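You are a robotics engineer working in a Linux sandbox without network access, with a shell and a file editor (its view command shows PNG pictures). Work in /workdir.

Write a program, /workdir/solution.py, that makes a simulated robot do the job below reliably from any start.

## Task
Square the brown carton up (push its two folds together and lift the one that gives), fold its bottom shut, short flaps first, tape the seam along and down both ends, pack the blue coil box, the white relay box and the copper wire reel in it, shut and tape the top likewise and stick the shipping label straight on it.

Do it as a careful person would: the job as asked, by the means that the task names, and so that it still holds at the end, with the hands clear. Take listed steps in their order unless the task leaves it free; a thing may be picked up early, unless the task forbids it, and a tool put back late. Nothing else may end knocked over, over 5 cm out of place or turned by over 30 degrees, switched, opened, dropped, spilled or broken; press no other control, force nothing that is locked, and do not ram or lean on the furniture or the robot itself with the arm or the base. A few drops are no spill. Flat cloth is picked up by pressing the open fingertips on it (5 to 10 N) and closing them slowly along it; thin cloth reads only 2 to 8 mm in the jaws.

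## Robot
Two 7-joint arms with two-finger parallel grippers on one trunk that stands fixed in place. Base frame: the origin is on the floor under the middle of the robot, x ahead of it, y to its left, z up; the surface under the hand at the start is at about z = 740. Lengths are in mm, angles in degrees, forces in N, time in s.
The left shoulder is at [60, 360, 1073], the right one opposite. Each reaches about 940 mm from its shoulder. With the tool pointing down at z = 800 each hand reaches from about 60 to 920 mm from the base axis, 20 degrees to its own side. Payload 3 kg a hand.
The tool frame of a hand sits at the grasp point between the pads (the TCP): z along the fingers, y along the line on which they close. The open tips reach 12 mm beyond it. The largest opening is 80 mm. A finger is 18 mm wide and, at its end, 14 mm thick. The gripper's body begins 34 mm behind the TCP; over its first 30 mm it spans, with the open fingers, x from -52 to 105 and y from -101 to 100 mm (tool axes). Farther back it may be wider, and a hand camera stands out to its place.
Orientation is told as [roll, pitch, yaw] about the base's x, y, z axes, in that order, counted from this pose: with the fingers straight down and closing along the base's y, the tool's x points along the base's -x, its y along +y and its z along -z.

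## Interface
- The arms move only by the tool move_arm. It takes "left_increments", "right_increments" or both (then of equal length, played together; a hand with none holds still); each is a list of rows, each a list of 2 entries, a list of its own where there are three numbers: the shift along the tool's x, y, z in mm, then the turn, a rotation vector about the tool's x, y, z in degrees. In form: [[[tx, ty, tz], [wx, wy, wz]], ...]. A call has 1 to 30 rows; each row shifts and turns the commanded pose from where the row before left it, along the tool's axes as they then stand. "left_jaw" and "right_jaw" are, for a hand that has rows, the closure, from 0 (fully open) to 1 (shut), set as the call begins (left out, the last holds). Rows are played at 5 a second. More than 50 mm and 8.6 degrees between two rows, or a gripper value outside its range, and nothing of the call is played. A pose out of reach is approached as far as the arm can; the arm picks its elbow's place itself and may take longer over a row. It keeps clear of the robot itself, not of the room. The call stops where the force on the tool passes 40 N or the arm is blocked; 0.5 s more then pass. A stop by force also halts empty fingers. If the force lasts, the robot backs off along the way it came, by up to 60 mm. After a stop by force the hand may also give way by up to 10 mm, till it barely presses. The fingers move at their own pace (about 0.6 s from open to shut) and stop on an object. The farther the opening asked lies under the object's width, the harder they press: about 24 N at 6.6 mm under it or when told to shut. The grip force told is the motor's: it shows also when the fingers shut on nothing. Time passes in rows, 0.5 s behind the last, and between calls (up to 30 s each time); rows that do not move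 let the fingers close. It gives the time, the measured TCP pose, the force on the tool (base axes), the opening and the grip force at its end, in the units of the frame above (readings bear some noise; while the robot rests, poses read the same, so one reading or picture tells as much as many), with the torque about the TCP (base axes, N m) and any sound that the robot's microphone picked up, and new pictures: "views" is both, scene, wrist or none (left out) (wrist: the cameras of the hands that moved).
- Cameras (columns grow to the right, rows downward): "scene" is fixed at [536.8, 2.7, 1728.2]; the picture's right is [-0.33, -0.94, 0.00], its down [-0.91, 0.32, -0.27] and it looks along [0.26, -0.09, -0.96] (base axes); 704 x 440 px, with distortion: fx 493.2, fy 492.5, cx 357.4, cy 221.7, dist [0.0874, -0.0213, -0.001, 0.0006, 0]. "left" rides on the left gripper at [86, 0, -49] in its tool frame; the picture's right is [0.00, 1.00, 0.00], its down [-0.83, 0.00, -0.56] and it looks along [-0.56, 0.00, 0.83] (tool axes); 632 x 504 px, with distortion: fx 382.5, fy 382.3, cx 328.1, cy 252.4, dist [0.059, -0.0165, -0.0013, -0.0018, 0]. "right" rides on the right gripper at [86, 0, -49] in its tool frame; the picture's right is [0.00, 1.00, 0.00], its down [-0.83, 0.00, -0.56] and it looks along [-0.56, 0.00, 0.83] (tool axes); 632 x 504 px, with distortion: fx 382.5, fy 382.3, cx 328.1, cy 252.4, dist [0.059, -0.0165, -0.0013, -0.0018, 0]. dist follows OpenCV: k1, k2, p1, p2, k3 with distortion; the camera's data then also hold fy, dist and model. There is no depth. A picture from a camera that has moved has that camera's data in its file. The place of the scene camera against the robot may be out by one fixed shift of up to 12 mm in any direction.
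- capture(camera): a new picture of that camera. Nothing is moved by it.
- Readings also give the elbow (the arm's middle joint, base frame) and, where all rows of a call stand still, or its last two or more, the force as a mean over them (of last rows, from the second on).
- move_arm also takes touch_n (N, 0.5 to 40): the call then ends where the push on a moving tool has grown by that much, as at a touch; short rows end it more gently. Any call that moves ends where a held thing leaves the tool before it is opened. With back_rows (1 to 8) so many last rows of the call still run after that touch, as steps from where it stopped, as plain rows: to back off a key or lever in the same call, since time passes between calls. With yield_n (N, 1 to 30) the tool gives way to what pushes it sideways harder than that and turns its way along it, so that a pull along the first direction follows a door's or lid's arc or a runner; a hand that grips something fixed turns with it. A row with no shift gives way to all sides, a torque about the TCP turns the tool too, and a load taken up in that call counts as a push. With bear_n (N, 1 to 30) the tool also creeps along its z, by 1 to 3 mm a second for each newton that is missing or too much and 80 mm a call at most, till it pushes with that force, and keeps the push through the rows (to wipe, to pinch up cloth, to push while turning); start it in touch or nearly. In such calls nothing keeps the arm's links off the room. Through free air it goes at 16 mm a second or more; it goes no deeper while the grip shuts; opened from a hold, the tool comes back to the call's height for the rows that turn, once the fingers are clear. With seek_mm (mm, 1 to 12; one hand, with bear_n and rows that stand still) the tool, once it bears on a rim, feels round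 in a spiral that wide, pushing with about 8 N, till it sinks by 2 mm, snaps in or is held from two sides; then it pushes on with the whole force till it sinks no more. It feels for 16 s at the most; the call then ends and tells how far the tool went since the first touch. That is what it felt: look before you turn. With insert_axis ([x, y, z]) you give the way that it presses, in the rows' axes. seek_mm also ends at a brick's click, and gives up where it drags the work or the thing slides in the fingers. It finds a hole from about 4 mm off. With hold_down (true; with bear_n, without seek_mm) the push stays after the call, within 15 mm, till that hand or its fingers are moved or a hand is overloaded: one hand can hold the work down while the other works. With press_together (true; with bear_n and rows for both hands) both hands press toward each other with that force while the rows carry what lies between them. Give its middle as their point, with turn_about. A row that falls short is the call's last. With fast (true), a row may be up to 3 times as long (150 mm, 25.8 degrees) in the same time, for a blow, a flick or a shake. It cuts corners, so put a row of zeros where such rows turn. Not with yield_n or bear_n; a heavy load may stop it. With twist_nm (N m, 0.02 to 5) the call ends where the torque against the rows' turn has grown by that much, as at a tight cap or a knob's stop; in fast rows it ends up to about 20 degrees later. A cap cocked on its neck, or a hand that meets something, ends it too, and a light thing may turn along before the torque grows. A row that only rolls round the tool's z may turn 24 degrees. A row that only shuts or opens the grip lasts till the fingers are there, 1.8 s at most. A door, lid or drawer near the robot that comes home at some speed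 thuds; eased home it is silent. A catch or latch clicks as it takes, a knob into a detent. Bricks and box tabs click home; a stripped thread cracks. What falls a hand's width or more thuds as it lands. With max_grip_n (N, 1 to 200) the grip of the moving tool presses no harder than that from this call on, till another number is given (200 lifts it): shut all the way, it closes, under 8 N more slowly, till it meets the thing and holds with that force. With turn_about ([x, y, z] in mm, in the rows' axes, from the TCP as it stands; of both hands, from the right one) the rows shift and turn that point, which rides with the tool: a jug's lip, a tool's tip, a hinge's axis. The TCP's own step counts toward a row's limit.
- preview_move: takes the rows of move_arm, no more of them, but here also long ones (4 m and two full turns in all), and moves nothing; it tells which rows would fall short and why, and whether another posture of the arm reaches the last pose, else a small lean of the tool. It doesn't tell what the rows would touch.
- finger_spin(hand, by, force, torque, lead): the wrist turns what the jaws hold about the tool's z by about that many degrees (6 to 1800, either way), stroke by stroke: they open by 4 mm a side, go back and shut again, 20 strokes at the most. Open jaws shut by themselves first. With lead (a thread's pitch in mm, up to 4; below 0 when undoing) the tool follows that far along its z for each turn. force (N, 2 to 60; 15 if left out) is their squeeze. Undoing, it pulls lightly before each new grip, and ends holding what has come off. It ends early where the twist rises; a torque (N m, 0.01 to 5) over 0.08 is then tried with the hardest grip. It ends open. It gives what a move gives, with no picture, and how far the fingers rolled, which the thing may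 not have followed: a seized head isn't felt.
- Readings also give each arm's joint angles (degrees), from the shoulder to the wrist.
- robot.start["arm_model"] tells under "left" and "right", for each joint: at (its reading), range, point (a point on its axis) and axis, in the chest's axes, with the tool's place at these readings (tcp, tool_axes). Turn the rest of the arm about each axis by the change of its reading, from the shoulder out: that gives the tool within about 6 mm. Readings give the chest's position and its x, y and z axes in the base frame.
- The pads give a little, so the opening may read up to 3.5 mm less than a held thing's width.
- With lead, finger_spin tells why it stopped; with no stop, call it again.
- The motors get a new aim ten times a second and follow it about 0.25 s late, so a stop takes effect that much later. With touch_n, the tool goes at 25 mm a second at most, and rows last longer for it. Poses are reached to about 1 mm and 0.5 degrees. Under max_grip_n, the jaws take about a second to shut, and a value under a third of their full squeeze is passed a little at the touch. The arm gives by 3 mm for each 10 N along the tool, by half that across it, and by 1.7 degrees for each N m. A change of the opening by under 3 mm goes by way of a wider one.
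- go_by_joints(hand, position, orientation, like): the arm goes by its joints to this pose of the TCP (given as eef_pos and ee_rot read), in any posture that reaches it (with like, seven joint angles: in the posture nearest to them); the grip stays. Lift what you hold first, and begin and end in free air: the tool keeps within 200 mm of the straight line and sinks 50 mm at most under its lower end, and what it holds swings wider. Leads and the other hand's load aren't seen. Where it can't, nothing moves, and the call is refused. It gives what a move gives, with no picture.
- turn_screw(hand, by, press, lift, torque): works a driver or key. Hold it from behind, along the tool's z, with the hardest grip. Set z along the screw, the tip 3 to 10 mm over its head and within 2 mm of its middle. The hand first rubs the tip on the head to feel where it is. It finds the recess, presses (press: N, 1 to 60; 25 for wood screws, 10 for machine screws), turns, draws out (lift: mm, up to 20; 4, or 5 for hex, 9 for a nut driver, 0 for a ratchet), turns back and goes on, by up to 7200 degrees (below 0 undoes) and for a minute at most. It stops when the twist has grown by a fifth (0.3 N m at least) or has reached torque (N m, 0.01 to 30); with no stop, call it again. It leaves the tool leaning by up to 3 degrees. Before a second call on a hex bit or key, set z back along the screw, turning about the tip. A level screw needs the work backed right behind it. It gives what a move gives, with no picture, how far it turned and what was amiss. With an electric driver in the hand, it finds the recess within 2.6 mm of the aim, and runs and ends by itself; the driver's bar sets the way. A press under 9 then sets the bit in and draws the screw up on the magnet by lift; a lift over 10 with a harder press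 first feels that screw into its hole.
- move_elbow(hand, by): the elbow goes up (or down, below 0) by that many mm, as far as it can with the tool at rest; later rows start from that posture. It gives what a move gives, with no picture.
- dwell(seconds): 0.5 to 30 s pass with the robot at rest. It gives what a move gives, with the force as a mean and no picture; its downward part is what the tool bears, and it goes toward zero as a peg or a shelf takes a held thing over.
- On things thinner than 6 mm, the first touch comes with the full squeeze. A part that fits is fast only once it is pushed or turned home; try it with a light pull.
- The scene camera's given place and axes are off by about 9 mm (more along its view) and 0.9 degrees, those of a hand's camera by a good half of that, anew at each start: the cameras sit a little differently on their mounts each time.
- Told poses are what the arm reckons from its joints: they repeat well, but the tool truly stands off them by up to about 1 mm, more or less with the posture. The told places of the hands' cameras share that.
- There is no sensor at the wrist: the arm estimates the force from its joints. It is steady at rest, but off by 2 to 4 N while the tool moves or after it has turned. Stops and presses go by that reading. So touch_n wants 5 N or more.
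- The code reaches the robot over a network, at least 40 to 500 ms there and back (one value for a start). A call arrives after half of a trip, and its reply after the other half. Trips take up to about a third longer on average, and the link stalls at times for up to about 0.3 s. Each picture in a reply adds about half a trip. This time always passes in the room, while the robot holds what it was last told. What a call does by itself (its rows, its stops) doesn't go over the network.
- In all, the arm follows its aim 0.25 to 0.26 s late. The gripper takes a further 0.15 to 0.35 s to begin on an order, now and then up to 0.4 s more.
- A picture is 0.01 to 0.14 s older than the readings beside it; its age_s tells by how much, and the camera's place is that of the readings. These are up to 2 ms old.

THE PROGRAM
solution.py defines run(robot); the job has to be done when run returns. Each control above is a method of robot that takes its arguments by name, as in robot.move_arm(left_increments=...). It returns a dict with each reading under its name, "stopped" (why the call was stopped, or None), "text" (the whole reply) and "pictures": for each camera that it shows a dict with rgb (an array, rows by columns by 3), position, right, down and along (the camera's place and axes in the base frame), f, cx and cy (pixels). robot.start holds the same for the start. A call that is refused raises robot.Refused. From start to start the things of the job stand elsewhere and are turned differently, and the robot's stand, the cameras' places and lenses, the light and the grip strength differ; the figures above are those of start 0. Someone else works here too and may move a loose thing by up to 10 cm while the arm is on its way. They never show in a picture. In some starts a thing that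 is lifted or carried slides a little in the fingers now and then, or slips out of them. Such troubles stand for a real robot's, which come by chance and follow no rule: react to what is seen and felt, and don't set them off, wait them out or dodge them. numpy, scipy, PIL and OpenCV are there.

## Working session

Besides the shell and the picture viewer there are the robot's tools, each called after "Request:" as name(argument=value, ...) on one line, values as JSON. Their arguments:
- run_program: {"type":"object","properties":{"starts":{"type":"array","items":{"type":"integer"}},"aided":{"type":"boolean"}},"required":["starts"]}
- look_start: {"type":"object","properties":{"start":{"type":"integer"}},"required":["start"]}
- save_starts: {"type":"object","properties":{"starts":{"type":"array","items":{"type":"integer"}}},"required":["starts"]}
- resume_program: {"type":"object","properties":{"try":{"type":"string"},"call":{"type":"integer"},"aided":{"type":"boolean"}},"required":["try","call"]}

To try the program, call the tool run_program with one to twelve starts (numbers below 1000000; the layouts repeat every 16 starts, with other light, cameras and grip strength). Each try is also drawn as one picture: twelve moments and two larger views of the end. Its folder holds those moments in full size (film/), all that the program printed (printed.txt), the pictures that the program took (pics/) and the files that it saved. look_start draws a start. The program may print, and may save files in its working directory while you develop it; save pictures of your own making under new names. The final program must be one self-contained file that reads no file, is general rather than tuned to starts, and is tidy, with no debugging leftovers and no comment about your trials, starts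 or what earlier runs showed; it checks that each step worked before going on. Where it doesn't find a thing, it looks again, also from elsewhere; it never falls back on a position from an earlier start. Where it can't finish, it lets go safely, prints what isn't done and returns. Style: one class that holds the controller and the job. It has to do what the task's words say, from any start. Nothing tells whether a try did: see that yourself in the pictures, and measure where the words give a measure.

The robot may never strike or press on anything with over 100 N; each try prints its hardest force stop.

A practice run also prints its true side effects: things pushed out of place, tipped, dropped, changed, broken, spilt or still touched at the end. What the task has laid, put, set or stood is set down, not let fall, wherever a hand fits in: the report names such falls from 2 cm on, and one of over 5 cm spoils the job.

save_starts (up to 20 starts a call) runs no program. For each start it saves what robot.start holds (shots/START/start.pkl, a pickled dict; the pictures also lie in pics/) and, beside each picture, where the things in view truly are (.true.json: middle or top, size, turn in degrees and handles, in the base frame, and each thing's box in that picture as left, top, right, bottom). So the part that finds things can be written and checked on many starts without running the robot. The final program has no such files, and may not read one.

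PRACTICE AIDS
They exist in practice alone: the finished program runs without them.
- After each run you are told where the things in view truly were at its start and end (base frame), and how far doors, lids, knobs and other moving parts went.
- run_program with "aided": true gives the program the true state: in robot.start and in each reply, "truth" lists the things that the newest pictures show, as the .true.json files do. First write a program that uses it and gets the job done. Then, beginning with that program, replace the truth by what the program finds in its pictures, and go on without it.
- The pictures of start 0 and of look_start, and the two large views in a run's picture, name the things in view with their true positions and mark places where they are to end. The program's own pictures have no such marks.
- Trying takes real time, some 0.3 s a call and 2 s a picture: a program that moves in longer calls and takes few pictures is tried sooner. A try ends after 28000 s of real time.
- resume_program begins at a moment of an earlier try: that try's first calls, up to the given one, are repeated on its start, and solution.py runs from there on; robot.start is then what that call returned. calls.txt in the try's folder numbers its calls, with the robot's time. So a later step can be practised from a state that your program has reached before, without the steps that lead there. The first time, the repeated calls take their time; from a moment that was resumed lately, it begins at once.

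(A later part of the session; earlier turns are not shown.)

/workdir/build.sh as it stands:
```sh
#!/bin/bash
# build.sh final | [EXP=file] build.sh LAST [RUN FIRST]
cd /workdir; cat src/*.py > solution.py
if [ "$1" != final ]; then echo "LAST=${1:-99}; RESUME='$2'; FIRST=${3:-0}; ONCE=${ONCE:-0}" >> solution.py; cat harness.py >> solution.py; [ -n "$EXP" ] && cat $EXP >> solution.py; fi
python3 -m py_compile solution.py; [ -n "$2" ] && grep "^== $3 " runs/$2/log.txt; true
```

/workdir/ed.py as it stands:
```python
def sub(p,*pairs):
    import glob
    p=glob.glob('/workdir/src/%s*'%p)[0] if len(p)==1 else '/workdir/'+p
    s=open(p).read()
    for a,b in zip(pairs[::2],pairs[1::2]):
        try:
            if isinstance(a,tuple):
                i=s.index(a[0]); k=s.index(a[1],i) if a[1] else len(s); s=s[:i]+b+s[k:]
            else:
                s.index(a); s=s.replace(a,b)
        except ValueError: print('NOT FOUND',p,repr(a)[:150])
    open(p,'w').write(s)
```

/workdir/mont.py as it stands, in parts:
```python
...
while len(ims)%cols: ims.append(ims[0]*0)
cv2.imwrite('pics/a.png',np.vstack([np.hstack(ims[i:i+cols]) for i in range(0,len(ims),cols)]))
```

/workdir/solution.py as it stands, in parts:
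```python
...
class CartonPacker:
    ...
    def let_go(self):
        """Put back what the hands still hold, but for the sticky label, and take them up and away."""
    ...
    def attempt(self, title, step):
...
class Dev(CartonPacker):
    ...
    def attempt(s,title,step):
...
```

Request:
run_program(starts=[9,2,4], aided=true)

```text
start 9: the program ran to its end; ended at 243 s after 84 calls; force stops 0; side effects: none; picture: runs/089_start9/film.png
truly, at the start (base frame, mm): brown carton middle [694.0, -136.0, 742.0], turned -81.0 degrees; blue coil box middle [724.0, 60.0, 758.0], turned -120.0 degrees; brown carton inside top [650.0, -143.0, 818.0], turned -81.0 degrees; white relay box middle [668.0, 259.0, 757.0], turned 141.0 degrees; copper wire reel middle [762.0, 212.0, 760.0], turned -32.0 degrees; shipping label middle [864.0, 142.0, 815.0], turned -114.0 degrees; brown carton left bottom flap middle [604.0, -115.0, 748.0], turned to 0.0 degrees (shut 90.0, open 0.0); brown carton front bottom flap middle [606.0, -150.0, 742.0], turned to 0.0 degrees (shut 90.0, open 0.0); brown carton back bottom flap middle [629.0, -298.0, 751.0], turned to 0.0 degrees (shut 90.0, open 0.0); brown carton left wall middle [688.0, -101.0, 748.0], turned to 2.0 degrees (shut 90.0, open 0.0); masking tape middle [790.0, 355.0, 752.0], turned -90.0 degrees; brown carton back wall middle [717.0, -284.0, 751.0], turned to 178.0 degrees (shut 90.0, open 0.0); label feeder middle [894.0, 129.0, 777.0], turned -114.0 degrees; brown carton left top flap middle [772.0, -88.0, 748.0], turned to 0.0 degrees (shut 90.0, open 0.0); brown carton front top flap middle [781.0, -122.0, 742.0], turned to 0.0 degrees (shut 90.0, open 0.0); brown carton back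 top flap middle [805.0, -270.0, 751.0], turned to 0.0 degrees (shut 90.0, open 0.0)
truly, at the end (base frame, mm): brown carton middle [694.0, -136.0, 742.0], turned -81.0 degrees; brown carton inside top [650.0, -143.0, 818.0], turned -81.0 degrees; white relay box middle [667.0, 257.0, 757.0], turned 141.0 degrees; copper wire reel middle [762.0, 212.0, 760.0], turned -32.0 degrees; shipping label middle [864.0, 142.0, 815.0], turned -114.0 degrees; masking tape middle [790.0, 355.0, 752.0], turned -90.0 degrees; label feeder middle [894.0, 129.0, 777.0], turned -114.0 degrees
truly, parts that move: brown carton left bottom flap turns from 90 (shut) to 0 (open) degrees: 0 at the start, 0 to 0 on the way, 0 at the end; brown carton front bottom flap turns from 90 (shut) to 0 (open) degrees: 0 at the start, 0 to 0 on the way, 0 at the end; brown carton back bottom flap turns from 90 (shut) to 0 (open) degrees: 0 at the start, 0 to 0 on the way, 0 at the end; brown carton left wall turns from 90 (shut) to 0 (open) degrees: 2 at the start, 2 to 2 on the way, 2 at the end; brown carton back wall turns from 90 (shut) to 0 (open) degrees: 178 at the start, 178 to 178 on the way, 178 at the end; brown carton left top flap turns from 90 (shut) to 0 (open) degrees: 0 at the start, 0 to 0 on the way, 0 at the end; brown carton front top flap turns from 90 (shut) to 0 (open) degrees: 0 at the start, 0 to 0 on the way, 0 at the end; brown carton back top flap turns from 90 (shut) to 0 (open) degrees: 0 at the start, 0 to 0 on the way, 0 at the end

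start 2: the program ran to its end; ended at 4031 s after 1165 calls; force stops 0; side effects: none; picture: runs/089_start2/film.png
truly, at the start (base frame, mm): blue coil box middle [677.0, 31.0, 758.0], turned 150.0 degrees; brown carton inside top [678.0, -189.0, 818.0], turned -88.0 degrees; white relay box middle [676.0, 163.0, 757.0], turned -44.0 degrees; copper wire reel middle [776.0, 140.0, 760.0], turned 91.0 degrees; shipping label middle [849.0, 32.0, 815.0], turned -101.0 degrees; masking tape middle [790.0, 255.0, 752.0], turned -90.0 degrees; brown carton back bottom flap middle [639.0, -340.0, 751.0], turned to 0.0 degrees (shut 90.0, open 0.0); brown carton back wall middle [728.0, -337.0, 751.0], turned to 178.0 degrees (shut 90.0, open 0.0); brown carton front bottom flap middle [634.0, -190.0, 742.0], turned to 0.0 degrees (shut 90.0, open 0.0); brown carton left bottom flap middle [637.0, -155.0, 748.0], turned to 0.0 degrees (shut 90.0, open 0.0); brown carton back top flap middle [817.0, -334.0, 751.0], turned to 0.0 degrees (shut 90.0, open 0.0); label feeder middle [881.0, 25.0, 777.0], turned -101.0 degrees; brown carton left wall middle [721.0, -152.0, 748.0], turned to 2.0 degrees (shut 90.0, open 0.0); brown carton front top flap middle [811.0, -184.0, 742.0], turned to 0.0 degrees (shut 90.0, open 0.0); brown carton left top flap middle [806.0, -149.0, 748.0], turned to 0.0 degrees (shut 90.0, open 0.0); red tape gun middle [805.0, -617.0, 769.0], turned 6.0 degrees
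truly, at the end (base frame, mm): brown carton middle [723.0, -187.0, 742.0], turned -88.0 degrees; blue coil box middle [705.0, 22.0, 787.0], turned -12.0 degrees; brown carton inside top [678.0, -189.0, 818.0], turned -88.0 degrees; white relay box middle [677.0, 163.0, 757.0], turned -44.0 degrees; copper wire reel middle [776.0, 140.0, 760.0], turned 91.0 degrees; shipping label middle [849.0, 32.0, 815.0], turned -101.0 degrees; masking tape middle [790.0, 255.0, 752.0], turned -90.0 degrees; label feeder middle [881.0, 25.0, 777.0], turned -101.0 degrees; brown carton left wall middle [721.0, -152.0, 748.0], turned to 2.0 degrees (shut 90.0, open 0.0); brown carton left bottom flap middle [637.0, -155.0, 748.0], turned to 0.0 degrees (shut 90.0, open 0.0); brown carton left top flap middle [806.0, -149.0, 748.0], turned to 0.0 degrees (shut 90.0, open 0.0); brown carton front bottom flap middle [634.0, -190.0, 742.0], turned to 0.0 degrees (shut 90.0, open 0.0); brown carton front top flap middle [811.0, -184.0, 742.0], turned to 0.0 degrees (shut 90.0, open 0.0); brown carton right bottom flap middle [644.0, -375.0, 744.0], turned to -0.0 degrees (shut 90.0, open 0.0); brown carton back bottom flap middle [639.0, -340.0, 751.0], turned to 0.0 degrees (shut 90.0, open 0.0)
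truly, parts that move: brown carton back bottom flap turns from 90 (shut) to 0 (open) degrees: 0 at the start, 0 to 0 on the way, 0 at the end; brown carton back wall turns from 90 (shut) to 0 (open) degrees: 178 at the start, 178 to 178 on the way, 178 at the end; brown carton front bottom flap turns from 90 (shut) to 0 (open) degrees: 0 at the start, 0 to 0 on the way, 0 at the end; brown carton left bottom flap turns from 90 (shut) to 0 (open) degrees: 0 at the start, 0 to 0 on the way, 0 at the end; brown carton back top flap turns from 90 (shut) to 0 (open) degrees: 0 at the start, 0 to 0 on the way, 0 at the end; brown carton left wall turns from 90 (shut) to 0 (open) degrees: 2 at the start, 2 to 2 on the way, 2 at the end; brown carton front top flap turns from 90 (shut) to 0 (open) degrees: 0 at the start, 0 to 0 on the way, 0 at the end; brown carton left top flap turns from 90 (shut) to 0 (open) degrees: 0 at the start, 0 to 0 on the way, 0 at the end

start 4: the program ran to its end; ended at 136 s after 54 calls; force stops 0; side effects: none; picture: runs/089_start4/film.png
truly, at the start (base frame, mm): brown carton middle [740.0, -270.0, 742.0], turned -90.0 degrees; blue coil box middle [662.0, 25.0, 758.0], turned 101.0 degrees; brown carton inside top [695.0, -270.0, 818.0], turned -90.0 degrees; white relay box middle [737.0, -101.0, 757.0], turned 116.0 degrees; copper wire reel middle [640.0, 178.0, 760.0], turned -68.0 degrees; shipping label middle [843.0, 35.0, 815.0], turned -90.0 degrees; brown carton back bottom flap middle [651.0, -420.0, 751.0], turned to 0.0 degrees (shut 90.0, open 0.0); brown carton front bottom flap middle [651.0, -270.0, 742.0], turned to 0.0 degrees (shut 90.0, open 0.0); brown carton left bottom flap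 middle [655.0, -235.0, 748.0], turned to 0.0 degrees (shut 90.0, open 0.0); brown carton right bottom flap middle [655.0, -455.0, 744.0], turned to -0.0 degrees (shut 90.0, open 0.0); brown carton back wall middle [740.0, -420.0, 751.0], turned to 178.0 degrees (shut 90.0, open 0.0); brown carton left wall middle [740.0, -235.0, 748.0], turned to 2.0 degrees (shut 90.0, open 0.0); masking tape middle [790.0, 255.0, 752.0], turned -90.0 degrees
truly, at the end (base frame, mm): blue coil box middle [644.0, 283.0, 758.0], turned 180.0 degrees; brown carton inside top [695.0, -270.0, 818.0], turned -90.0 degrees; white relay box middle [723.0, 149.0, 757.0], turned 1.0 degrees; copper wire reel middle [640.0, 178.0, 760.0], turned -68.0 degrees; shipping label middle [843.0, 35.0, 815.0], turned -90.0 degrees; masking tape middle [790.0, 255.0, 752.0], turned -90.0 degrees; label feeder middle [876.0, 35.0, 777.0], turned -90.0 degrees; ream of paper middle [1105.0, 140.0, 766.0], turned -87.0 degrees; brown carton right bottom flap middle [655.0, -455.0, 744.0], turned to -0.0 degrees (shut 90.0, open 0.0); brown carton back bottom flap middle [651.0, -420.0, 751.0], turned to 0.0 degrees (shut 90.0, open 0.0)
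truly, parts that move: brown carton back bottom flap turns from 90 (shut) to 0 (open) degrees: 0 at the start, 0 to 0 on the way, 0 at the end; brown carton front bottom flap turns from 90 (shut) to 0 (open) degrees: 0 at the start, 0 to 0 on the way, 0 at the end; brown carton left bottom flap turns from 90 (shut) to 0 (open) degrees: 0 at the start, 0 to 0 on the way, 0 at the end; brown carton right bottom flap turns from 90 (shut) to 0 (open) degrees: -0 at the start, -0 to -0 on the way, -0 at the end; brown carton back wall turns from 90 (shut) to 0 (open) degrees: 178 at the start, 178 to 178 on the way, 178 at the end; brown carton left wall turns from 90 (shut) to 0 (open) degrees: 2 at the start, 2 to 2 on the way, 2 at the end; brown carton left top flap turns from 90 (shut) to 0 (open) degrees: 0 at the start, 0 to 0 on the way, 0 at the end; brown carton front top flap turns from 90 (shut) to 0 (open) degrees: 0 at the start, 0 to 0 on the way, 0 at the end
```

```bash
cd /workdir; for s in 9 4; do echo "--- $s"; grep "FOUND\|AFTER\|EXPFAIL\|PACK\|gripped\|Trying\|Error\|^room" runs/089_start$s/log.txt | cut -c1-160; done; echo --- 2;  grep "FOUND\|AFTER\|EXPFAIL\|PACK\|gripped\|Trying\|Error\|^room" runs/089_start2/log.txt | cut -c1-160 | head -12; grep -n "FOUND" -A24 runs/089_start2/log.txt | grep -v "None err" | head -24 | cut -c1-170; echo; grep -n "FOUND" -A14 runs/089_start9/log.txt | grep -v "None err" | head -24 | cut -c1-170
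```

```text
--- 9
room 31.0
FOUND blue coil box (52, 36, 95) [728.7  58.5  53.2]
AFTER blue coil box (95, 52, 36) [664.4  88.9 -24.5]
PACK blue coil box (95, 52, 36) 2
gripped 50.7
PACK white relay box (70, 45, 34) 1
gripped 44.8
--- 4
PACK blue coil box (95, 52, 36) 2
gripped 51.1
PACK white relay box (70, 45, 34) 1
gripped 44.9
--- 2
room 5.559235171580724
FOUND blue coil box (52, 36, 95) [679.   33.9 -31.3]
AFTER blue coil box (52, 36, 95) [735.7   1.9 -27.5]
Trying to make room: the goods are still in the way
Trying to make room: the goods are still in the way
Trying to make room: the goods are still in the way
Trying to make room: the goods are still in the way
Trying to make room: the goods are still in the way
Trying to make room: the goods are still in the way
Trying to make room: the goods are still in the way
Trying to make room: the goods are still in the way
Trying to make room: the goods are still in the way
77:FOUND blue coil box (52, 36, 95) [679.   33.9 -31.3]
78- 31 121.3 topple>park r[ 370 -540 1029] e0.7 F[-2  0 -1] w80.0  PIC
79- 33 129.1 topple>drag l[627  65 859] e1.2 F[0 0 2] w3.5  
80- 34 130.7 topple>drag l[627  65 835] e0.4 F[-1  0 -1] w3.5  
81- 35 133.2 topple>drag l[704  19 835] e1.0 F[0 1 2] w3.5 LIM1=163  
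82- 36 134.8 topple>drag l[705  21 993] e3.4 F[1 0 0] w3.5 LIM1=163  
83- 37 135.7 topple>rise l[705  20 992] e3.6 F[0 0 1] w3.5 LIM1=163  
84- 38 141.9 topple>find>seek>park l[ 367  541 1025] e5.4 F[-2 -1  0] w3.5 r[ 370 -540 1030] e0.6 F[-1 -1  2] w80.0  PIC
86- 39 145.6 topple>find>seek l[ 571  200 1079] e1.4 F[0 2 0] w80.0  PIC
88- 40 148.8 topple>find>seek>park l[ 371  540 1030] e1.0 F[ 1  0 -1] w80.0  PIC
89- 41 151.2 topple>find>seek r[ 570 -480 1079] e1.0 F[-2  0  1] w80.0  PIC
91- 42 153.4 topple>find>seek>park r[ 370 -540 1029] e0.9 F[-2  1  0] w80.0  PIC
92- 43 157.1 topple>find>seek r[ 570 -201 1080] e1.1 F[-3  0  1] w80.0  PIC
93-      spot blue coil box 0 right [739.9  -2.7  35. ] sc0.38 sh0.58 err [ 4.9 -4.7 65. ] 
94- 44 161.2 topple>find>seek>park r[ 369 -540 1029] e1.1 F[-2  1  1] w80.0  PIC
95- 45 163.7 topple>find>seek l[ 571  320 1079] e1.3 F[0 1 0] w80.0  PIC
97- 46 166.6 topple>find>seek>park l[ 370  540 1030] e0.4 F[0 0 2] w80.0  PIC
98- 47 169.1 topple>find>seek r[ 570 -560 1079] e1.2 F[-2  0  0] w80.0  PIC
99-      spot blue coil box 0 right [753.8  57.6  69.7] sc0.49 sh0.43 err [ 18.8  55.6 -80.3] 
100- 48 171.8 topple>find>seek>park r[ 370 -540 1029] e1.2 F[0 1 3] w80.0  PIC

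77:FOUND blue coil box (52, 36, 95) [728.7  58.5  53.2]
78- 28 109.2 topple>park r[ 370 -541 1029] e1.5 F[ 0 -1  1] w79.9  PIC
79- 30 117.1 topple>drag l[778  24 860] e2.0 F[-1  3  1] w3.7  
80- 31 118.9 topple>drag l[778  25 835] e2.6 F[-1  2  2] w3.7  
81- 32 121.5 topple>drag l[706  78 836] e2.4 F[-1  1  2] w3.7  
82- 33 123.2 topple>drag l[706  79 996] e3.1 F[0 2 1] w3.7  
83- 34 124.0 topple>rise l[706  79 996] e2.7 F[-1  1  2] w3.7  
84- 35 130.0 topple>find>seek>park l[ 370  541 1029] e1.2 F[4 3 1] w3.7 r[ 370 -540 1029] e1.5 F[-2  0  0] w79.9  PIC
86- 36 133.5 topple>find>seek l[ 572  202 1079] e2.6 F[4 4 2] w79.5  PIC
88- 37 136.8 topple>find>seek>park l[ 370  541 1030] e0.8 F[1 2 1] w79.5  PIC
89- 38 139.1 topple>find>seek r[ 570 -480 1079] e0.6 F[-2  0 -1] w79.9  PIC
91- 39 141.3 topple>find>seek>park r[ 370 -541 1029] e1.0 F[-1  1  1] w79.9  PIC
```

```bash
cd /workdir; cat > /tmp/e.py <<'EOF'
from ed import sub
sub('1', "for heading in (90, -90, 0, 180) if tall > length]", "for heading in (90, -90, 65, -65, 115, -115) if tall > length]",
 '''"""The ways to push over a box that stands on its end; none if it lies."""''',
 '''"""The ways to push over a box that stands on its end, across its thin side; none if it lies."""''',
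 '''solids, period=360, presses=[(0, 0, 42)''' if 0 else ''', period=360, presses=[(0, 0, 42), (74, 26, 56), (-90, 0, 28)]),''',
 ''', period=360,
                  presses=[(0, 0, 42), (74, 26, 56), (-90, 0, 28)]),''',
 ''', period=360, grip=-95,
                  presses=''', ''',
                  period=360, grip=-95, presses=''')
sub('5', '''    def attempt(self, title, step):
        for _ in range(12):
''', '''    def attempt(self, title, step, tries=12, seconds=700):
        """Try a step till it works, or till the tries or the time for it are used up."""
        deadline = self.readings["time_s"] + seconds
        for _ in range(tries):
''', '''                self.let_go()
        return False
''', '''                self.let_go()
            if self.readings["time_s"] > deadline:
                break
        return False
''', "        for _ in range(5):\n            if name :=", "        for _ in range(4):\n            if name :=")
EOF
./py /tmp/e.py; ./build.sh final; awk 'length>120{print FILENAME":"FNR": "length}' solution.py; python3 -m pyflakes solution.py 2>&1 | head; grep -n "open(\|pickle\|truth\|facing" solution.py | grep -v "pop_open" | head; timeout 100 ./py dry.py 10 2>&1 | tail -4; tail -32 solution.py
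```

```text
python3.13: No module named pyflakes
398:def gun_on_edge(facing, pitch):
399:    """The gun on edge, facing left (1) or right (-1), with its handle rising at this pitch."""
401:        return (points + vec(116, -10 * facing, 0)) @ turn(X, 90 * facing) @ turn(Y, pitch) - 116 * X
406:             for side in (facing, -facing)]
stick_label:1995 hands 10:0
stick_label:1996 hands 10:7
stick_label:1998 hands 10:11
stick_label:2002 hands 10:4
                ("square the carton up", self.square_up),
                ("stand it up", self.stand_up),
                ("shut and tape the bottom", self.seal),
                ("turn it over", self.turn_over),
                *((f"pack the {name}", lambda name=name: self.pack(name)) for name in GOODS),
                ("shut and tape the top", self.seal),
                ("stick the label on", self.stick_label)]

    def attempt(self, title, step, tries=12, seconds=700):
        """Try a step till it works, or till the tries or the time for it are used up."""
        deadline = self.readings["time_s"] + seconds
        for _ in range(tries):
            try:
                step()
                return True
            except RuntimeError as trouble:
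                print(f"Trying to {title}: {trouble}")
                self.let_go()
            if self.readings["time_s"] > deadline:
                break
        return False

    def run(self):
        steps = self.steps()
        while steps and self.attempt(*steps[0]):
            steps.pop(0)
        self.attempt("take the hands away", lambda: self.park(*HANDS))
        print("Not done: " + "; ".join(title for title, _ in steps) if steps else "The job is done.")


def run(robot):
    CartonPacker(robot).run()
```

Request:
run_program(starts=[93,94,95,96,97,98,99,100,101,102])

```text
start 93: the program ran to its end; ended at 1313 s after 409 calls; force stops 4, the hardest at 45 N; side effects: none; picture: runs/090_start93/film.png
truly, at the start (base frame, mm): brown carton middle [699.0, -214.0, 742.0], turned -77.0 degrees; blue coil box middle [918.0, -172.0, 758.0], turned 26.0 degrees; brown carton inside top [656.0, -225.0, 818.0], turned -77.0 degrees; white relay box middle [679.0, 150.0, 757.0], turned 85.0 degrees; copper wire reel middle [780.0, -46.0, 760.0], turned -55.0 degrees; shipping label middle [778.0, 100.0, 815.0], turned -72.0 degrees; brown carton back bottom flap middle [647.0, -381.0, 751.0], turned to 0.0 degrees (shut 90.0, open 0.0); brown carton back wall middle [734.0, -360.0, 751.0], turned to 178.0 degrees (shut 90.0, open 0.0); brown carton front bottom flap middle [613.0, -235.0, 742.0], turned to 0.0 degrees (shut 90.0, open 0.0); brown carton left bottom flap middle [608.0, -200.0, 748.0], turned to 0.0 degrees (shut 90.0, open 0.0); label feeder middle [809.0, 110.0, 777.0], turned -72.0 degrees; brown carton back top flap middle [820.0, -339.0, 751.0], turned to 0.0 degrees (shut 90.0, open 0.0); brown carton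 left wall middle [691.0, -180.0, 748.0], turned to 2.0 degrees (shut 90.0, open 0.0); brown carton front top flap middle [785.0, -194.0, 742.0], turned to 0.0 degrees (shut 90.0, open 0.0); red tape gun middle [847.0, -553.0, 769.0], turned 10.0 degrees; brown carton left top flap middle [773.0, -160.0, 748.0], turned to 0.0 degrees (shut 90.0, open 0.0)
truly, at the end (base frame, mm): brown carton middle [632.0, -205.0, 792.0], turned 149.0 degrees; shipping label middle [688.0, -106.0, 845.0], turned -121.0 degrees
truly, parts that move: brown carton back bottom flap turns from 90 (shut) to 0 (open) degrees: 0 at the start, -110.4 to 90.4 on the way, 90 at the end; brown carton back wall turns from 90 (shut) to 0 (open) degrees: 178 at the start, 45 to 178 on the way, 92.5 at the end; brown carton front bottom flap turns from 90 (shut) to 0 (open) degrees: 0 at the start, -120.4 to 91.1 on the way, 90 at the end; brown carton left bottom flap turns from 90 (shut) to 0 (open) degrees: 0 at the start, -6.5 to 152.6 on the way, 89.7 at the end; brown carton back top flap turns from 90 (shut) to 0 (open) degrees: 0 at the start, -106 to 90.3 on the way, 90.2 at the end; brown carton left wall turns from 90 (shut) to 0 (open) degrees: 2 at the start, 2 to 135 on the way, 87.5 at the end; brown carton front top flap turns from 90 (shut) to 0 (open) degrees: 0 at the start, -109.5 to 90.5 on the way, 90.2 at the end; brown carton left top flap turns from 90 (shut) to 0 (open) degrees: 0 at the start, -111.3 to 120.2 on the way, 89.9 at the end
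Trying to shut and tape the bottom: stopped in row 15 (right hand): the force on the tool passed its limit at 40 N (the readings are from after the stop); the commanded pose is now the measured one
Trying to shut and tape the bottom: a short flap hasn't stayed folded
Trying to shut and tape the bottom: the flaps aren't shut
Trying to shut and tape the bottom: the right flap isn't under the fingers
Trying to shut and tape the bottom: stopped in row 11 (right hand): the force on the tool passed its limit at 41 N (the readings are from after the stop); the commanded pose is now the measured one
The job is done.

start 94: the program ran to its end; ended at 776 s after 279 calls; force stops 0; side effects: none; picture: runs/090_start94/film.png
truly, at the start (base frame, mm): brown carton middle [723.0, -142.0, 742.0], turned -83.0 degrees; blue coil box middle [715.0, 79.0, 758.0], turned -171.0 degrees; brown carton inside top [679.0, -148.0, 818.0], turned -83.0 degrees; white relay box middle [692.0, 269.0, 757.0], turned -22.0 degrees; copper wire reel middle [904.0, 272.0, 760.0], turned 87.0 degrees; shipping label middle [886.0, 103.0, 815.0], turned -99.0 degrees; brown carton back bottom flap middle [654.0, -302.0, 751.0], turned to 0.0 degrees (shut 90.0, open 0.0); brown carton front bottom flap middle [635.0, -154.0, 742.0], turned to 0.0 degrees (shut 90.0, open 0.0); brown carton left bottom flap middle [635.0, -118.0, 748.0], turned to 0.0 degrees (shut 90.0, open 0.0); brown carton back wall middle [742.0, -291.0, 751.0], turned to 178.0 degrees (shut 90.0, open 0.0); brown carton left wall middle [719.0, -107.0, 748.0], turned to 2.0 degrees (shut 90.0, open 0.0); brown carton back top flap middle [830.0, -280.0, 751.0], turned to 0.0 degrees (shut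 90.0, open 0.0); brown carton front top flap middle [811.0, -131.0, 742.0], turned to 0.0 degrees (shut 90.0, open 0.0); brown carton left top flap middle [803.0, -97.0, 748.0], turned to 0.0 degrees (shut 90.0, open 0.0)
truly, at the end (base frame, mm): brown carton middle [645.0, -194.0, 792.0], turned 149.0 degrees; shipping label middle [702.0, -91.0, 845.0], turned -121.0 degrees
truly, parts that move: brown carton back bottom flap turns from 90 (shut) to 0 (open) degrees: 0 at the start, -105.2 to 90.3 on the way, 90 at the end; brown carton front bottom flap turns from 90 (shut) to 0 (open) degrees: 0 at the start, -107.2 to 90.9 on the way, 90 at the end; brown carton left bottom flap turns from 90 (shut) to 0 (open) degrees: 0 at the start, -2.2 to 115.7 on the way, 89.7 at the end; brown carton back wall turns from 90 (shut) to 0 (open) degrees: 178 at the start, 45 to 178 on the way, 92.2 at the end; brown carton left wall turns from 90 (shut) to 0 (open) degrees: 2 at the start, 2 to 135 on the way, 87.8 at the end; brown carton back top flap turns from 90 (shut) to 0 (open) degrees: 0 at the start, -105 to 90.3 on the way, 90.2 at the end; brown carton front top flap turns from 90 (shut) to 0 (open) degrees: 0 at the start, -108.1 to 90.6 on the way, 90.2 at the end; brown carton left top flap turns from 90 (shut) to 0 (open) degrees: 0 at the start, -108.4 to 121.4 on the way, 89.9 at the end
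The job is done.

start 95: the program ran to its end; ended at 875 s after 319 calls; force stops 0; side effects: none; picture: runs/090_start95/film.png
truly, at the start (base frame, mm): brown carton middle [678.0, -210.0, 742.0], turned -87.0 degrees; blue coil box middle [698.0, 84.0, 758.0], turned -157.0 degrees; brown carton inside top [634.0, -213.0, 818.0], turned -87.0 degrees; white relay box middle [665.0, -39.0, 757.0], turned 10.0 degrees; copper wire reel middle [669.0, 199.0, 760.0], turned 94.0 degrees; shipping label middle [827.0, 72.0, 815.0], turned -58.0 degrees; brown carton back bottom flap middle [598.0, -365.0, 751.0], turned to 0.0 degrees (shut 90.0, open 0.0); brown carton back wall middle [687.0, -360.0, 751.0], turned to 178.0 degrees (shut 90.0, open 0.0); brown carton front bottom flap middle [589.0, -216.0, 742.0], turned to 0.0 degrees (shut 90.0, open 0.0); brown carton left bottom flap middle [591.0, -180.0, 748.0], turned to 0.0 degrees (shut 90.0, open 0.0); brown carton left wall middle [676.0, -175.0, 748.0], turned to 2.0 degrees (shut 90.0, open 0.0); brown carton back top flap middle [776.0, -355.0, 751.0], turned to 0.0 degrees (shut 90.0, open 0.0); brown carton front top flap middle [767.0, -205.0, 742.0], turned to 0.0 degrees (shut 90.0, open 0.0); brown carton left top flap middle [761.0, -170.0, 748.0], turned to 0.0 degrees (shut 90.0, open 0.0); red tape gun middle [756.0, -589.0, 769.0], turned 5.0 degrees; label feeder middle [855.0, 90.0, 777.0], turned -58.0 degrees
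truly, at the end (base frame, mm): brown carton middle [608.0, -256.0, 792.0], turned 150.0 degrees; shipping label middle [664.0, -152.0, 845.0], turned -120.0 degrees; brown carton front top flap middle [627.0, -223.0, 843.0], turned to 90.2 degrees (shut 90.0, open 0.0)
truly, parts that move: brown carton back bottom flap turns from 90 (shut) to 0 (open) degrees: 0 at the start, -105.5 to 90.3 on the way, 90 at the end; brown carton back wall turns from 90 (shut) to 0 (open) degrees: 178 at the start, 45 to 178 on the way, 92.5 at the end; brown carton front bottom flap turns from 90 (shut) to 0 (open) degrees: 0 at the start, -107.9 to 90.3 on the way, 90 at the end; brown carton left bottom flap turns from 90 (shut) to 0 (open) degrees: 0 at the start, 0 to 123.7 on the way, 89.7 at the end; brown carton left wall turns from 90 (shut) to 0 (open) degrees: 2 at the start, 2 to 135 on the way, 87.5 at the end; brown carton back top flap turns from 90 (shut) to 0 (open) degrees: 0 at the start, -104.5 to 90.3 on the way, 90.2 at the end; brown carton front top flap turns from 90 (shut) to 0 (open) degrees: 0 at the start, -107.4 to 90.5 on the way, 90.2 at the end; brown carton left top flap turns from 90 (shut) to 0 (open) degrees: 0 at the start, -110.1 to 123 on the way, 89.9 at the end
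Trying to pack the blue coil box: stopped in row 6 (left hand): the held thing left the tool; the commanded pose is now the measured one
Trying to pack the white relay box: the white relay box has moved
Trying to pack the white relay box: the white relay box has moved
The job is done.

start 96: the program ran to its end; ended at 802 s after 293 calls; force stops 0; side effects: none; picture: runs/090_start96/film.png
truly, at the start (base frame, mm): brown carton middle [740.0, -120.0, 742.0], turned -90.0 degrees; blue coil box middle [613.0, 32.0, 758.0], turned -2.0 degrees; brown carton inside top [695.0, -120.0, 818.0], turned -90.0 degrees; white relay box middle [879.0, 40.0, 757.0], turned -95.0 degrees; copper wire reel middle [665.0, 240.0, 760.0], turned -168.0 degrees; shipping label middle [843.0, 185.0, 815.0], turned -90.0 degrees; brown carton back bottom flap middle [651.0, -270.0, 751.0], turned to 0.0 degrees (shut 90.0, open 0.0); brown carton left bottom flap middle [655.0, -85.0, 748.0], turned to 0.0 degrees (shut 90.0, open 0.0); brown carton right bottom flap middle [655.0, -305.0, 744.0], turned to -0.0 degrees (shut 90.0, open 0.0); brown carton front bottom flap middle [651.0, -120.0, 742.0], turned to 0.0 degrees (shut 90.0, open 0.0); label feeder middle [876.0, 185.0, 777.0], turned -90.0 degrees; brown carton left wall middle [740.0, -85.0, 748.0], turned to 2.0 degrees (shut 90.0, open 0.0); masking tape middle [790.0, 405.0, 752.0], turned -90.0 degrees; brown carton back wall middle [740.0, -270.0, 751.0], turned to 178.0 degrees (shut 90.0, open 0.0)
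truly, at the end (base frame, mm): brown carton middle [637.0, -196.0, 792.0], turned 149.0 degrees; shipping label middle [695.0, -96.0, 845.0], turned -121.0 degrees
truly, parts that move: brown carton back bottom flap turns from 90 (shut) to 0 (open) degrees: 0 at the start, -107.9 to 90.3 on the way, 90 at the end; brown carton left bottom flap turns from 90 (shut) to 0 (open) degrees: 0 at the start, 0 to 124.9 on the way, 89.7 at the end; brown carton right bottom flap turns from 90 (shut) to 0 (open) degrees: -0 at the start, -0 to 120.1 on the way, 89.7 at the end; brown carton front bottom flap turns from 90 (shut) to 0 (open) degrees: 0 at the start, -106 to 90.3 on the way, 90 at the end; brown carton left wall turns from 90 (shut) to 0 (open) degrees: 2 at the start, 2 to 135 on the way, 87.5 at the end; brown carton back wall turns from 90 (shut) to 0 (open) degrees: 178 at the start, 45 to 178 on the way, 92.5 at the end; brown carton back top flap turns from 90 (shut) to 0 (open) degrees: 0 at the start, -106.5 to 90.3 on the way, 90.2 at the end; brown carton front top flap turns from 90 (shut) to 0 (open) degrees: 0 at the start, -108.8 to 90.6 on the way, 90.2 at the end
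The job is done.

start 97: the program ran to its end; ended at 788 s after 295 calls; force stops 0; side effects: none; picture: runs/090_start97/film.png
truly, at the start (base frame, mm): brown carton middle [726.0, -207.0, 742.0], turned -89.0 degrees; blue coil box middle [679.0, -17.0, 758.0], turned 115.0 degrees; brown carton inside top [682.0, -207.0, 818.0], turned -89.0 degrees; white relay box middle [628.0, 133.0, 757.0], turned 42.0 degrees; copper wire reel middle [811.0, -6.0, 760.0], turned 145.0 degrees; shipping label middle [823.0, 175.0, 815.0], turned -109.0 degrees; brown carton back bottom flap middle [640.0, -358.0, 751.0], turned to 0.0 degrees (shut 90.0, open 0.0); brown carton front bottom flap middle [637.0, -208.0, 742.0], turned to 0.0 degrees (shut 90.0, open 0.0); brown carton left bottom flap middle [641.0, -173.0, 748.0], turned to 0.0 degrees (shut 90.0, open 0.0); brown carton right bottom flap middle [644.0, -393.0, 744.0], turned to -0.0 degrees (shut 90.0, open 0.0); brown carton back wall middle [729.0, -357.0, 751.0], turned to 178.0 degrees (shut 90.0, open 0.0); brown carton left wall middle [726.0, -172.0, 748.0], turned to 2.0 degrees (shut 90.0, open 0.0); label feeder middle [855.0, 165.0, 777.0], turned -109.0 degrees; brown carton right wall middle [729.0, -392.0, 744.0], turned to 2.0 degrees (shut 90.0, open 0.0); brown carton back top flap middle [818.0, -355.0, 751.0], turned to 0.0 degrees (shut 90.0, open 0.0); brown carton left top flap middle [811.0, -170.0, 748.0], turned to 0.0 degrees (shut 90.0, open 0.0)
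truly, at the end (base frame, mm): brown carton middle [642.0, -194.0, 792.0], turned 150.0 degrees; shipping label middle [698.0, -91.0, 845.0], turned -120.0 degrees
truly, parts that move: brown carton back bottom flap turns from 90 (shut) to 0 (open) degrees: 0 at the start, -105.4 to 90.3 on the way, 90 at the end; brown carton front bottom flap turns from 90 (shut) to 0 (open) degrees: 0 at the start, -107.5 to 91.1 on the way, 90 at the end; brown carton left bottom flap turns from 90 (shut) to 0 (open) degrees: 0 at the start, 0 to 124.1 on the way, 89.7 at the end; brown carton right bottom flap turns from 90 (shut) to 0 (open) degrees: -0 at the start, -0 to 118.9 on the way, 89.7 at the end; brown carton back wall turns from 90 (shut) to 0 (open) degrees: 178 at the start, 45 to 178 on the way, 91.9 at the end; brown carton left wall turns from 90 (shut) to 0 (open) degrees: 2 at the start, 2 to 135 on the way, 88.1 at the end; brown carton right wall turns from 90 (shut) to 0 (open) degrees: 2 at the start, 2 to 135 on the way, 88.1 at the end; brown carton back top flap turns from 90 (shut) to 0 (open) degrees: 0 at the start, -106.2 to 90.3 on the way, 90.2 at the end
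The job is done.

start 98: the program ran to its end; ended at 790 s after 283 calls; force stops 1, the hardest at 40 N; side effects: none; picture: runs/090_start98/film.png
truly, at the start (base frame, mm): brown carton middle [723.0, -187.0, 742.0], turned -88.0 degrees; blue coil box middle [677.0, 31.0, 758.0], turned 150.0 degrees; brown carton inside top [678.0, -189.0, 818.0], turned -88.0 degrees; white relay box middle [676.0, 163.0, 757.0], turned -44.0 degrees; copper wire reel middle [776.0, 140.0, 760.0], turned 91.0 degrees; shipping label middle [849.0, 32.0, 815.0], turned -101.0 degrees; brown carton back bottom flap middle [639.0, -340.0, 751.0], turned to 0.0 degrees (shut 90.0, open 0.0); brown carton back wall middle [728.0, -337.0, 751.0], turned to 178.0 degrees (shut 90.0, open 0.0); brown carton front bottom flap middle [634.0, -190.0, 742.0], turned to 0.0 degrees (shut 90.0, open 0.0); brown carton left bottom flap middle [637.0, -155.0, 748.0], turned to 0.0 degrees (shut 90.0, open 0.0); brown carton left wall middle [721.0, -152.0, 748.0], turned to 2.0 degrees (shut 90.0, open 0.0); brown carton back top flap middle [817.0, -334.0, 751.0], turned to 0.0 degrees (shut 90.0, open 0.0); masking tape middle [790.0, 255.0, 752.0], turned -90.0 degrees; brown carton front top flap middle [811.0, -184.0, 742.0], turned to 0.0 degrees (shut 90.0, open 0.0); brown carton left top flap middle [806.0, -149.0, 748.0], turned to 0.0 degrees (shut 90.0, open 0.0); label feeder middle [881.0, 25.0, 777.0], turned -101.0 degrees
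truly, at the end (base frame, mm): brown carton middle [642.0, -195.0, 792.0], turned 149.0 degrees; shipping label middle [699.0, -93.0, 845.0], turned -121.0 degrees
truly, parts that move: brown carton back bottom flap turns from 90 (shut) to 0 (open) degrees: 0 at the start, -106.7 to 90.3 on the way, 90 at the end; brown carton back wall turns from 90 (shut) to 0 (open) degrees: 178 at the start, 45 to 178 on the way, 92.6 at the end; brown carton front bottom flap turns from 90 (shut) to 0 (open) degrees: 0 at the start, -108.9 to 90.9 on the way, 90 at the end; brown carton left bottom flap turns from 90 (shut) to 0 (open) degrees: 0 at the start, 0 to 124 on the way, 89.7 at the end; brown carton left wall turns from 90 (shut) to 0 (open) degrees: 2 at the start, 2 to 135 on the way, 87.4 at the end; brown carton back top flap turns from 90 (shut) to 0 (open) degrees: 0 at the start, -107.6 to 90.3 on the way, 90.3 at the end; brown carton front top flap turns from 90 (shut) to 0 (open) degrees: 0 at the start, -108.3 to 90.6 on the way, 90.2 at the end; brown carton left top flap turns from 90 (shut) to 0 (open) degrees: 0 at the start, -108 to 122.6 on the way, 90 at the end
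Trying to pack the copper wire reel: the copper wire reel has moved
Trying to pack the copper wire reel: the copper wire reel has moved
Trying to stick the label on: stopped in row 1 (left hand): the force on the tool passed its limit at 40 N (the readings are from after the stop); the commanded pose is now the measured one
The job is done.

start 99: the program ran to its end; ended at 800 s after 233 calls; force stops 0; side effects: none; picture: runs/090_start99/film.png
truly, at the start (base frame, mm): brown carton middle [740.0, -220.0, 742.0], turned -90.0 degrees; blue coil box middle [718.0, -38.0, 758.0], turned -81.0 degrees; brown carton inside top [695.0, -220.0, 818.0], turned -90.0 degrees; white relay box middle [611.0, 3.0, 757.0], turned -130.0 degrees; copper wire reel middle [660.0, 231.0, 760.0], turned 88.0 degrees; shipping label middle [843.0, 85.0, 815.0], turned -90.0 degrees; brown carton back bottom flap middle [651.0, -370.0, 751.0], turned to 0.0 degrees (shut 90.0, open 0.0); masking tape middle [790.0, 305.0, 752.0], turned -90.0 degrees; brown carton right bottom flap middle [655.0, -405.0, 744.0], turned to -0.0 degrees (shut 90.0, open 0.0); brown carton front bottom flap middle [651.0, -220.0, 742.0], turned to 0.0 degrees (shut 90.0, open 0.0); brown carton left bottom flap middle [655.0, -185.0, 748.0], turned to 0.0 degrees (shut 90.0, open 0.0); label feeder middle [876.0, 85.0, 777.0], turned -90.0 degrees; brown carton back wall middle [740.0, -370.0, 751.0], turned to 178.0 degrees (shut 90.0, open 0.0); brown carton left wall middle [740.0, -185.0, 748.0], turned to 2.0 degrees (shut 90.0, open 0.0); brown carton back top flap middle [829.0, -370.0, 751.0], turned to 0.0 degrees (shut 90.0, open 0.0); brown carton front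 top flap middle [829.0, -220.0, 742.0], turned to 0.0 degrees (shut 90.0, open 0.0)
truly, at the end (base frame, mm): brown carton middle [664.0, -198.0, 866.0], turned -30.0 degrees; blue coil box middle [748.0, 196.0, 758.0], turned -60.0 degrees; brown carton inside top [702.0, -131.0, 911.0], turned -30.0 degrees; white relay box middle [661.0, 330.0, 757.0], turned -120.0 degrees; copper wire reel middle [660.0, 231.0, 760.0], turned 88.0 degrees; shipping label middle [843.0, 85.0, 815.0], turned -90.0 degrees
truly, parts that move: brown carton back bottom flap turns from 90 (shut) to 0 (open) degrees: 0 at the start, -106 to 90.3 on the way, 47 at the end; brown carton right bottom flap turns from 90 (shut) to 0 (open) degrees: -0 at the start, -0 to 121.3 on the way, 88.6 at the end; brown carton front bottom flap turns from 90 (shut) to 0 (open) degrees: 0 at the start, -109.1 to 90.9 on the way, 45.9 at the end; brown carton left bottom flap turns from 90 (shut) to 0 (open) degrees: 0 at the start, 0 to 124.9 on the way, 88.6 at the end; brown carton back wall turns from 90 (shut) to 0 (open) degrees: 178 at the start, 45 to 178 on the way, 92.5 at the end; brown carton left wall turns from 90 (shut) to 0 (open) degrees: 2 at the start, 2 to 135 on the way, 87.5 at the end; brown carton back top flap turns from 90 (shut) to 0 (open) degrees: 0 at the start, -0.2 to 2.2 on the way, 1.2 at the end; brown carton front top flap turns from 90 (shut) to 0 (open) degrees: 0 at the start, 0 to 1.7 on the way, 1.5 at the end
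Trying to shut and tape the bottom: stopped in row 1 (right hand): the held thing left the tool; the commanded pose is now the measured one
Trying to shut and tape the bottom: the tape gun isn't well in the jaws
Trying to shut and tape the bottom: the tape gun isn't well in the jaws
Trying to shut and tape the bottom: the tape gun isn't well in the jaws
Trying to shut and tape the bottom: the tape gun isn't well in the jaws
Trying to shut and tape the bottom: the tape gun isn't well in the jaws
Trying to shut and tape the bottom: the tape gun isn't well in the jaws
Trying to shut and tape the bottom: the tape gun isn't well in the jaws
Trying to shut and tape the bottom: the tape gun isn't well in the jaws
Trying to shut and tape the bottom: the tape gun isn't well in the jaws
Trying to shut and tape the bottom: the tape gun isn't well in the jaws
Trying to shut and tape the bottom: the tape gun isn't well in the jaws
Not done: shut and tape the bottom; turn it over; pack the blue coil box; pack the white relay box; pack the copper wire reel; shut and tape the top; stick the label on

start 100: the program ran to its end; ended at 828 s after 289 calls; force stops 0; side effects: none; picture: runs/090_start100/film.png
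truly, at the start (base frame, mm): brown carton middle [740.0, -270.0, 742.0], turned -90.0 degrees; blue coil box middle [662.0, 25.0, 758.0], turned 101.0 degrees; brown carton inside top [695.0, -270.0, 818.0], turned -90.0 degrees; white relay box middle [737.0, -101.0, 757.0], turned 116.0 degrees; copper wire reel middle [640.0, 178.0, 760.0], turned -68.0 degrees; shipping label middle [843.0, 35.0, 815.0], turned -90.0 degrees; brown carton left bottom flap middle [655.0, -235.0, 748.0], turned to 0.0 degrees (shut 90.0, open 0.0); brown carton front bottom flap middle [651.0, -270.0, 742.0], turned to 0.0 degrees (shut 90.0, open 0.0); brown carton back bottom flap middle [651.0, -420.0, 751.0], turned to 0.0 degrees (shut 90.0, open 0.0); brown carton right bottom flap middle [655.0, -455.0, 744.0], turned to -0.0 degrees (shut 90.0, open 0.0); brown carton left wall middle [740.0, -235.0, 748.0], turned to 2.0 degrees (shut 90.0, open 0.0); masking tape middle [790.0, 255.0, 752.0], turned -90.0 degrees; brown carton back wall middle [740.0, -420.0, 751.0], turned to 178.0 degrees (shut 90.0, open 0.0); label feeder middle [876.0, 35.0, 777.0], turned -90.0 degrees; brown carton left top flap middle [825.0, -235.0, 748.0], turned to 0.0 degrees (shut 90.0, open 0.0); brown carton front top flap middle [829.0, -270.0, 742.0], turned to 0.0 degrees (shut 90.0, open 0.0)
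truly, at the end (base frame, mm): brown carton middle [634.0, -206.0, 792.0], turned 148.0 degrees; shipping label middle [693.0, -106.0, 845.0], turned -122.0 degrees
truly, parts that move: brown carton left bottom flap turns from 90 (shut) to 0 (open) degrees: 0 at the start, 0 to 123.2 on the way, 89.7 at the end; brown carton front bottom flap turns from 90 (shut) to 0 (open) degrees: 0 at the start, -108.5 to 90.9 on the way, 90 at the end; brown carton back bottom flap turns from 90 (shut) to 0 (open) degrees: 0 at the start, -105.2 to 90.3 on the way, 90 at the end; brown carton right bottom flap turns from 90 (shut) to 0 (open) degrees: -0 at the start, -0 to 121.4 on the way, 89.7 at the end; brown carton left wall turns from 90 (shut) to 0 (open) degrees: 2 at the start, 2 to 135 on the way, 87.8 at the end; brown carton back wall turns from 90 (shut) to 0 (open) degrees: 178 at the start, 45 to 178 on the way, 92.2 at the end; brown carton left top flap turns from 90 (shut) to 0 (open) degrees: 0 at the start, -110.5 to 121.1 on the way, 89.9 at the end; brown carton front top flap turns from 90 (shut) to 0 (open) degrees: 0 at the start, -108.4 to 90.6 on the way, 90.2 at the end
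The job is done.

start 101: the program ran to its end; ended at 833 s after 309 calls; force stops 0; side effects: none; picture: runs/090_start101/film.png
truly, at the start (base frame, mm): brown carton middle [799.0, -300.0, 742.0], turned -95.0 degrees; blue coil box middle [705.0, -53.0, 758.0], turned -149.0 degrees; brown carton inside top [755.0, -296.0, 818.0], turned -95.0 degrees; white relay box middle [641.0, 225.0, 757.0], turned 54.0 degrees; copper wire reel middle [701.0, 53.0, 760.0], turned -165.0 degrees; shipping label middle [854.0, 15.0, 815.0], turned -101.0 degrees; brown carton front bottom flap middle [711.0, -292.0, 742.0], turned to 0.0 degrees (shut 90.0, open 0.0); brown carton back bottom flap middle [698.0, -442.0, 751.0], turned to 0.0 degrees (shut 90.0, open 0.0); brown carton left bottom flap middle [718.0, -258.0, 748.0], turned to 0.0 degrees (shut 90.0, open 0.0); brown carton right bottom flap middle [699.0, -477.0, 744.0], turned to -0.0 degrees (shut 90.0, open 0.0); brown carton back wall middle [786.0, -450.0, 751.0], turned to 178.0 degrees (shut 90.0, open 0.0); brown carton left wall middle [803.0, -265.0, 748.0], turned to 2.0 degrees (shut 90.0, open 0.0); brown carton right wall middle [783.0, -485.0, 744.0], turned to 2.0 degrees (shut 90.0, open 0.0); brown carton left top flap middle [887.0, -273.0, 748.0], turned to 0.0 degrees (shut 90.0, open 0.0); brown carton front top flap middle [888.0, -308.0, 742.0], turned to 0.0 degrees (shut 90.0, open 0.0); brown carton back top flap middle [875.0, -457.0, 751.0], turned to 0.0 degrees (shut 90.0, open 0.0)
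truly, at the end (base frame, mm): brown carton middle [634.0, -193.0, 792.0], turned 148.0 degrees; shipping label middle [691.0, -94.0, 845.0], turned -122.0 degrees
truly, parts that move: brown carton front bottom flap turns from 90 (shut) to 0 (open) degrees: 0 at the start, -107.1 to 90.6 on the way, 90 at the end; brown carton back bottom flap turns from 90 (shut) to 0 (open) degrees: 0 at the start, -105.5 to 90.3 on the way, 90 at the end; brown carton left bottom flap turns from 90 (shut) to 0 (open) degrees: 0 at the start, 0 to 125.6 on the way, 89.7 at the end; brown carton right bottom flap turns from 90 (shut) to 0 (open) degrees: -0 at the start, -0 to 118.9 on the way, 89.7 at the end; brown carton back wall turns from 90 (shut) to 0 (open) degrees: 178 at the start, 45 to 178 on the way, 92.5 at the end; brown carton left wall turns from 90 (shut) to 0 (open) degrees: 2 at the start, 2 to 135 on the way, 87.5 at the end; brown carton right wall turns from 90 (shut) to 0 (open) degrees: 2 at the start, 2 to 135 on the way, 87.5 at the end; brown carton left top flap turns from 90 (shut) to 0 (open) degrees: 0 at the start, -111.7 to 121.5 on the way, 89.9 at the end
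Trying to make room: stopped in row 3 (left hand): the held thing left the tool; the commanded pose is now the measured one
The job is done.

start 102: the program ran to its end; ended at 801 s after 302 calls; force stops 1, the hardest at 40 N; side effects: none; picture: runs/090_start102/film.png
truly, at the start (base frame, mm): brown carton middle [735.0, -206.0, 742.0], turned -72.0 degrees; blue coil box middle [752.0, 138.0, 758.0], turned -167.0 degrees; brown carton inside top [693.0, -220.0, 818.0], turned -72.0 degrees; white relay box middle [670.0, 275.0, 757.0], turned -43.0 degrees; copper wire reel middle [630.0, 69.0, 760.0], turned 102.0 degrees; shipping label middle [779.0, 9.0, 815.0], turned -92.0 degrees; masking tape middle [790.0, 305.0, 752.0], turned -90.0 degrees; brown carton left bottom flap middle [643.0, -199.0, 748.0], turned to 0.0 degrees (shut 90.0, open 0.0); brown carton front bottom flap middle [651.0, -234.0, 742.0], turned to 0.0 degrees (shut 90.0, open 0.0); brown carton back bottom flap middle [698.0, -376.0, 751.0], turned to 0.0 degrees (shut 90.0, open 0.0); label feeder middle [812.0, 8.0, 777.0], turned -92.0 degrees; brown carton right bottom flap middle [712.0, -408.0, 744.0], turned to -0.0 degrees (shut 90.0, open 0.0); brown carton left wall middle [724.0, -172.0, 748.0], turned to 2.0 degrees (shut 90.0, open 0.0); brown carton back wall middle [782.0, -348.0, 751.0], turned to 178.0 degrees (shut 90.0, open 0.0)
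truly, at the end (base frame, mm): brown carton middle [623.0, -231.0, 792.0], turned 148.0 degrees; shipping label middle [679.0, -129.0, 845.0], turned -122.0 degrees
truly, parts that move: brown carton left bottom flap turns from 90 (shut) to 0 (open) degrees: 0 at the start, 0 to 126.9 on the way, 89.7 at the end; brown carton front bottom flap turns from 90 (shut) to 0 (open) degrees: 0 at the start, -107.7 to 90.3 on the way, 90 at the end; brown carton back bottom flap turns from 90 (shut) to 0 (open) degrees: 0 at the start, -106 to 90.3 on the way, 90 at the end; brown carton right bottom flap turns from 90 (shut) to 0 (open) degrees: -0 at the start, -0 to 117.9 on the way, 89.7 at the end; brown carton left wall turns from 90 (shut) to 0 (open) degrees: 2 at the start, 2 to 135 on the way, 87.4 at the end; brown carton back wall turns from 90 (shut) to 0 (open) degrees: 178 at the start, 45 to 178 on the way, 92.6 at the end; brown carton left top flap turns from 90 (shut) to 0 (open) degrees: 0 at the start, -110.3 to 122.9 on the way, 89.9 at the end; brown carton front top flap turns from 90 (shut) to 0 (open) degrees: 0 at the start, -108.1 to 90.6 on the way, 90.2 at the end
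The job is done.
```

```bash
cd /workdir; cmp solution.py runs/090_start93/solution.py && echo same; cat > /tmp/t.py <<'EOF'
import cv2,glob,numpy as np
ims=[]
for s in range(93,103):
    f=sorted(glob.glob(f'runs/090_start{s}/film/*.png'))[-1]; im=cv2.imread(f)
    h,w=im.shape[:2]; c=cv2.resize(im[int(.15*h):int(.85*h),int(.3*w):int(.9*w)],(400,292),interpolation=cv2.INTER_CUBIC)
    cv2.putText(c,str(s),(5,22),0,.8,(0,255,255),2); ims.append(c)
for f in sorted(glob.glob('runs/090_start99/pics/*_right.png'))[-2:]:
    c=cv2.resize(cv2.imread(f),(400,292)); cv2.putText(c,'99 '+f[-13:-4],(5,22),0,.8,(0,255,255),2); ims.append(c)
cv2.imwrite('pics/a.png',np.vstack([np.hstack(ims[i:i+4]) for i in(0,4,8)]))
EOF
./py /tmp/t.py
```

```text
same
```

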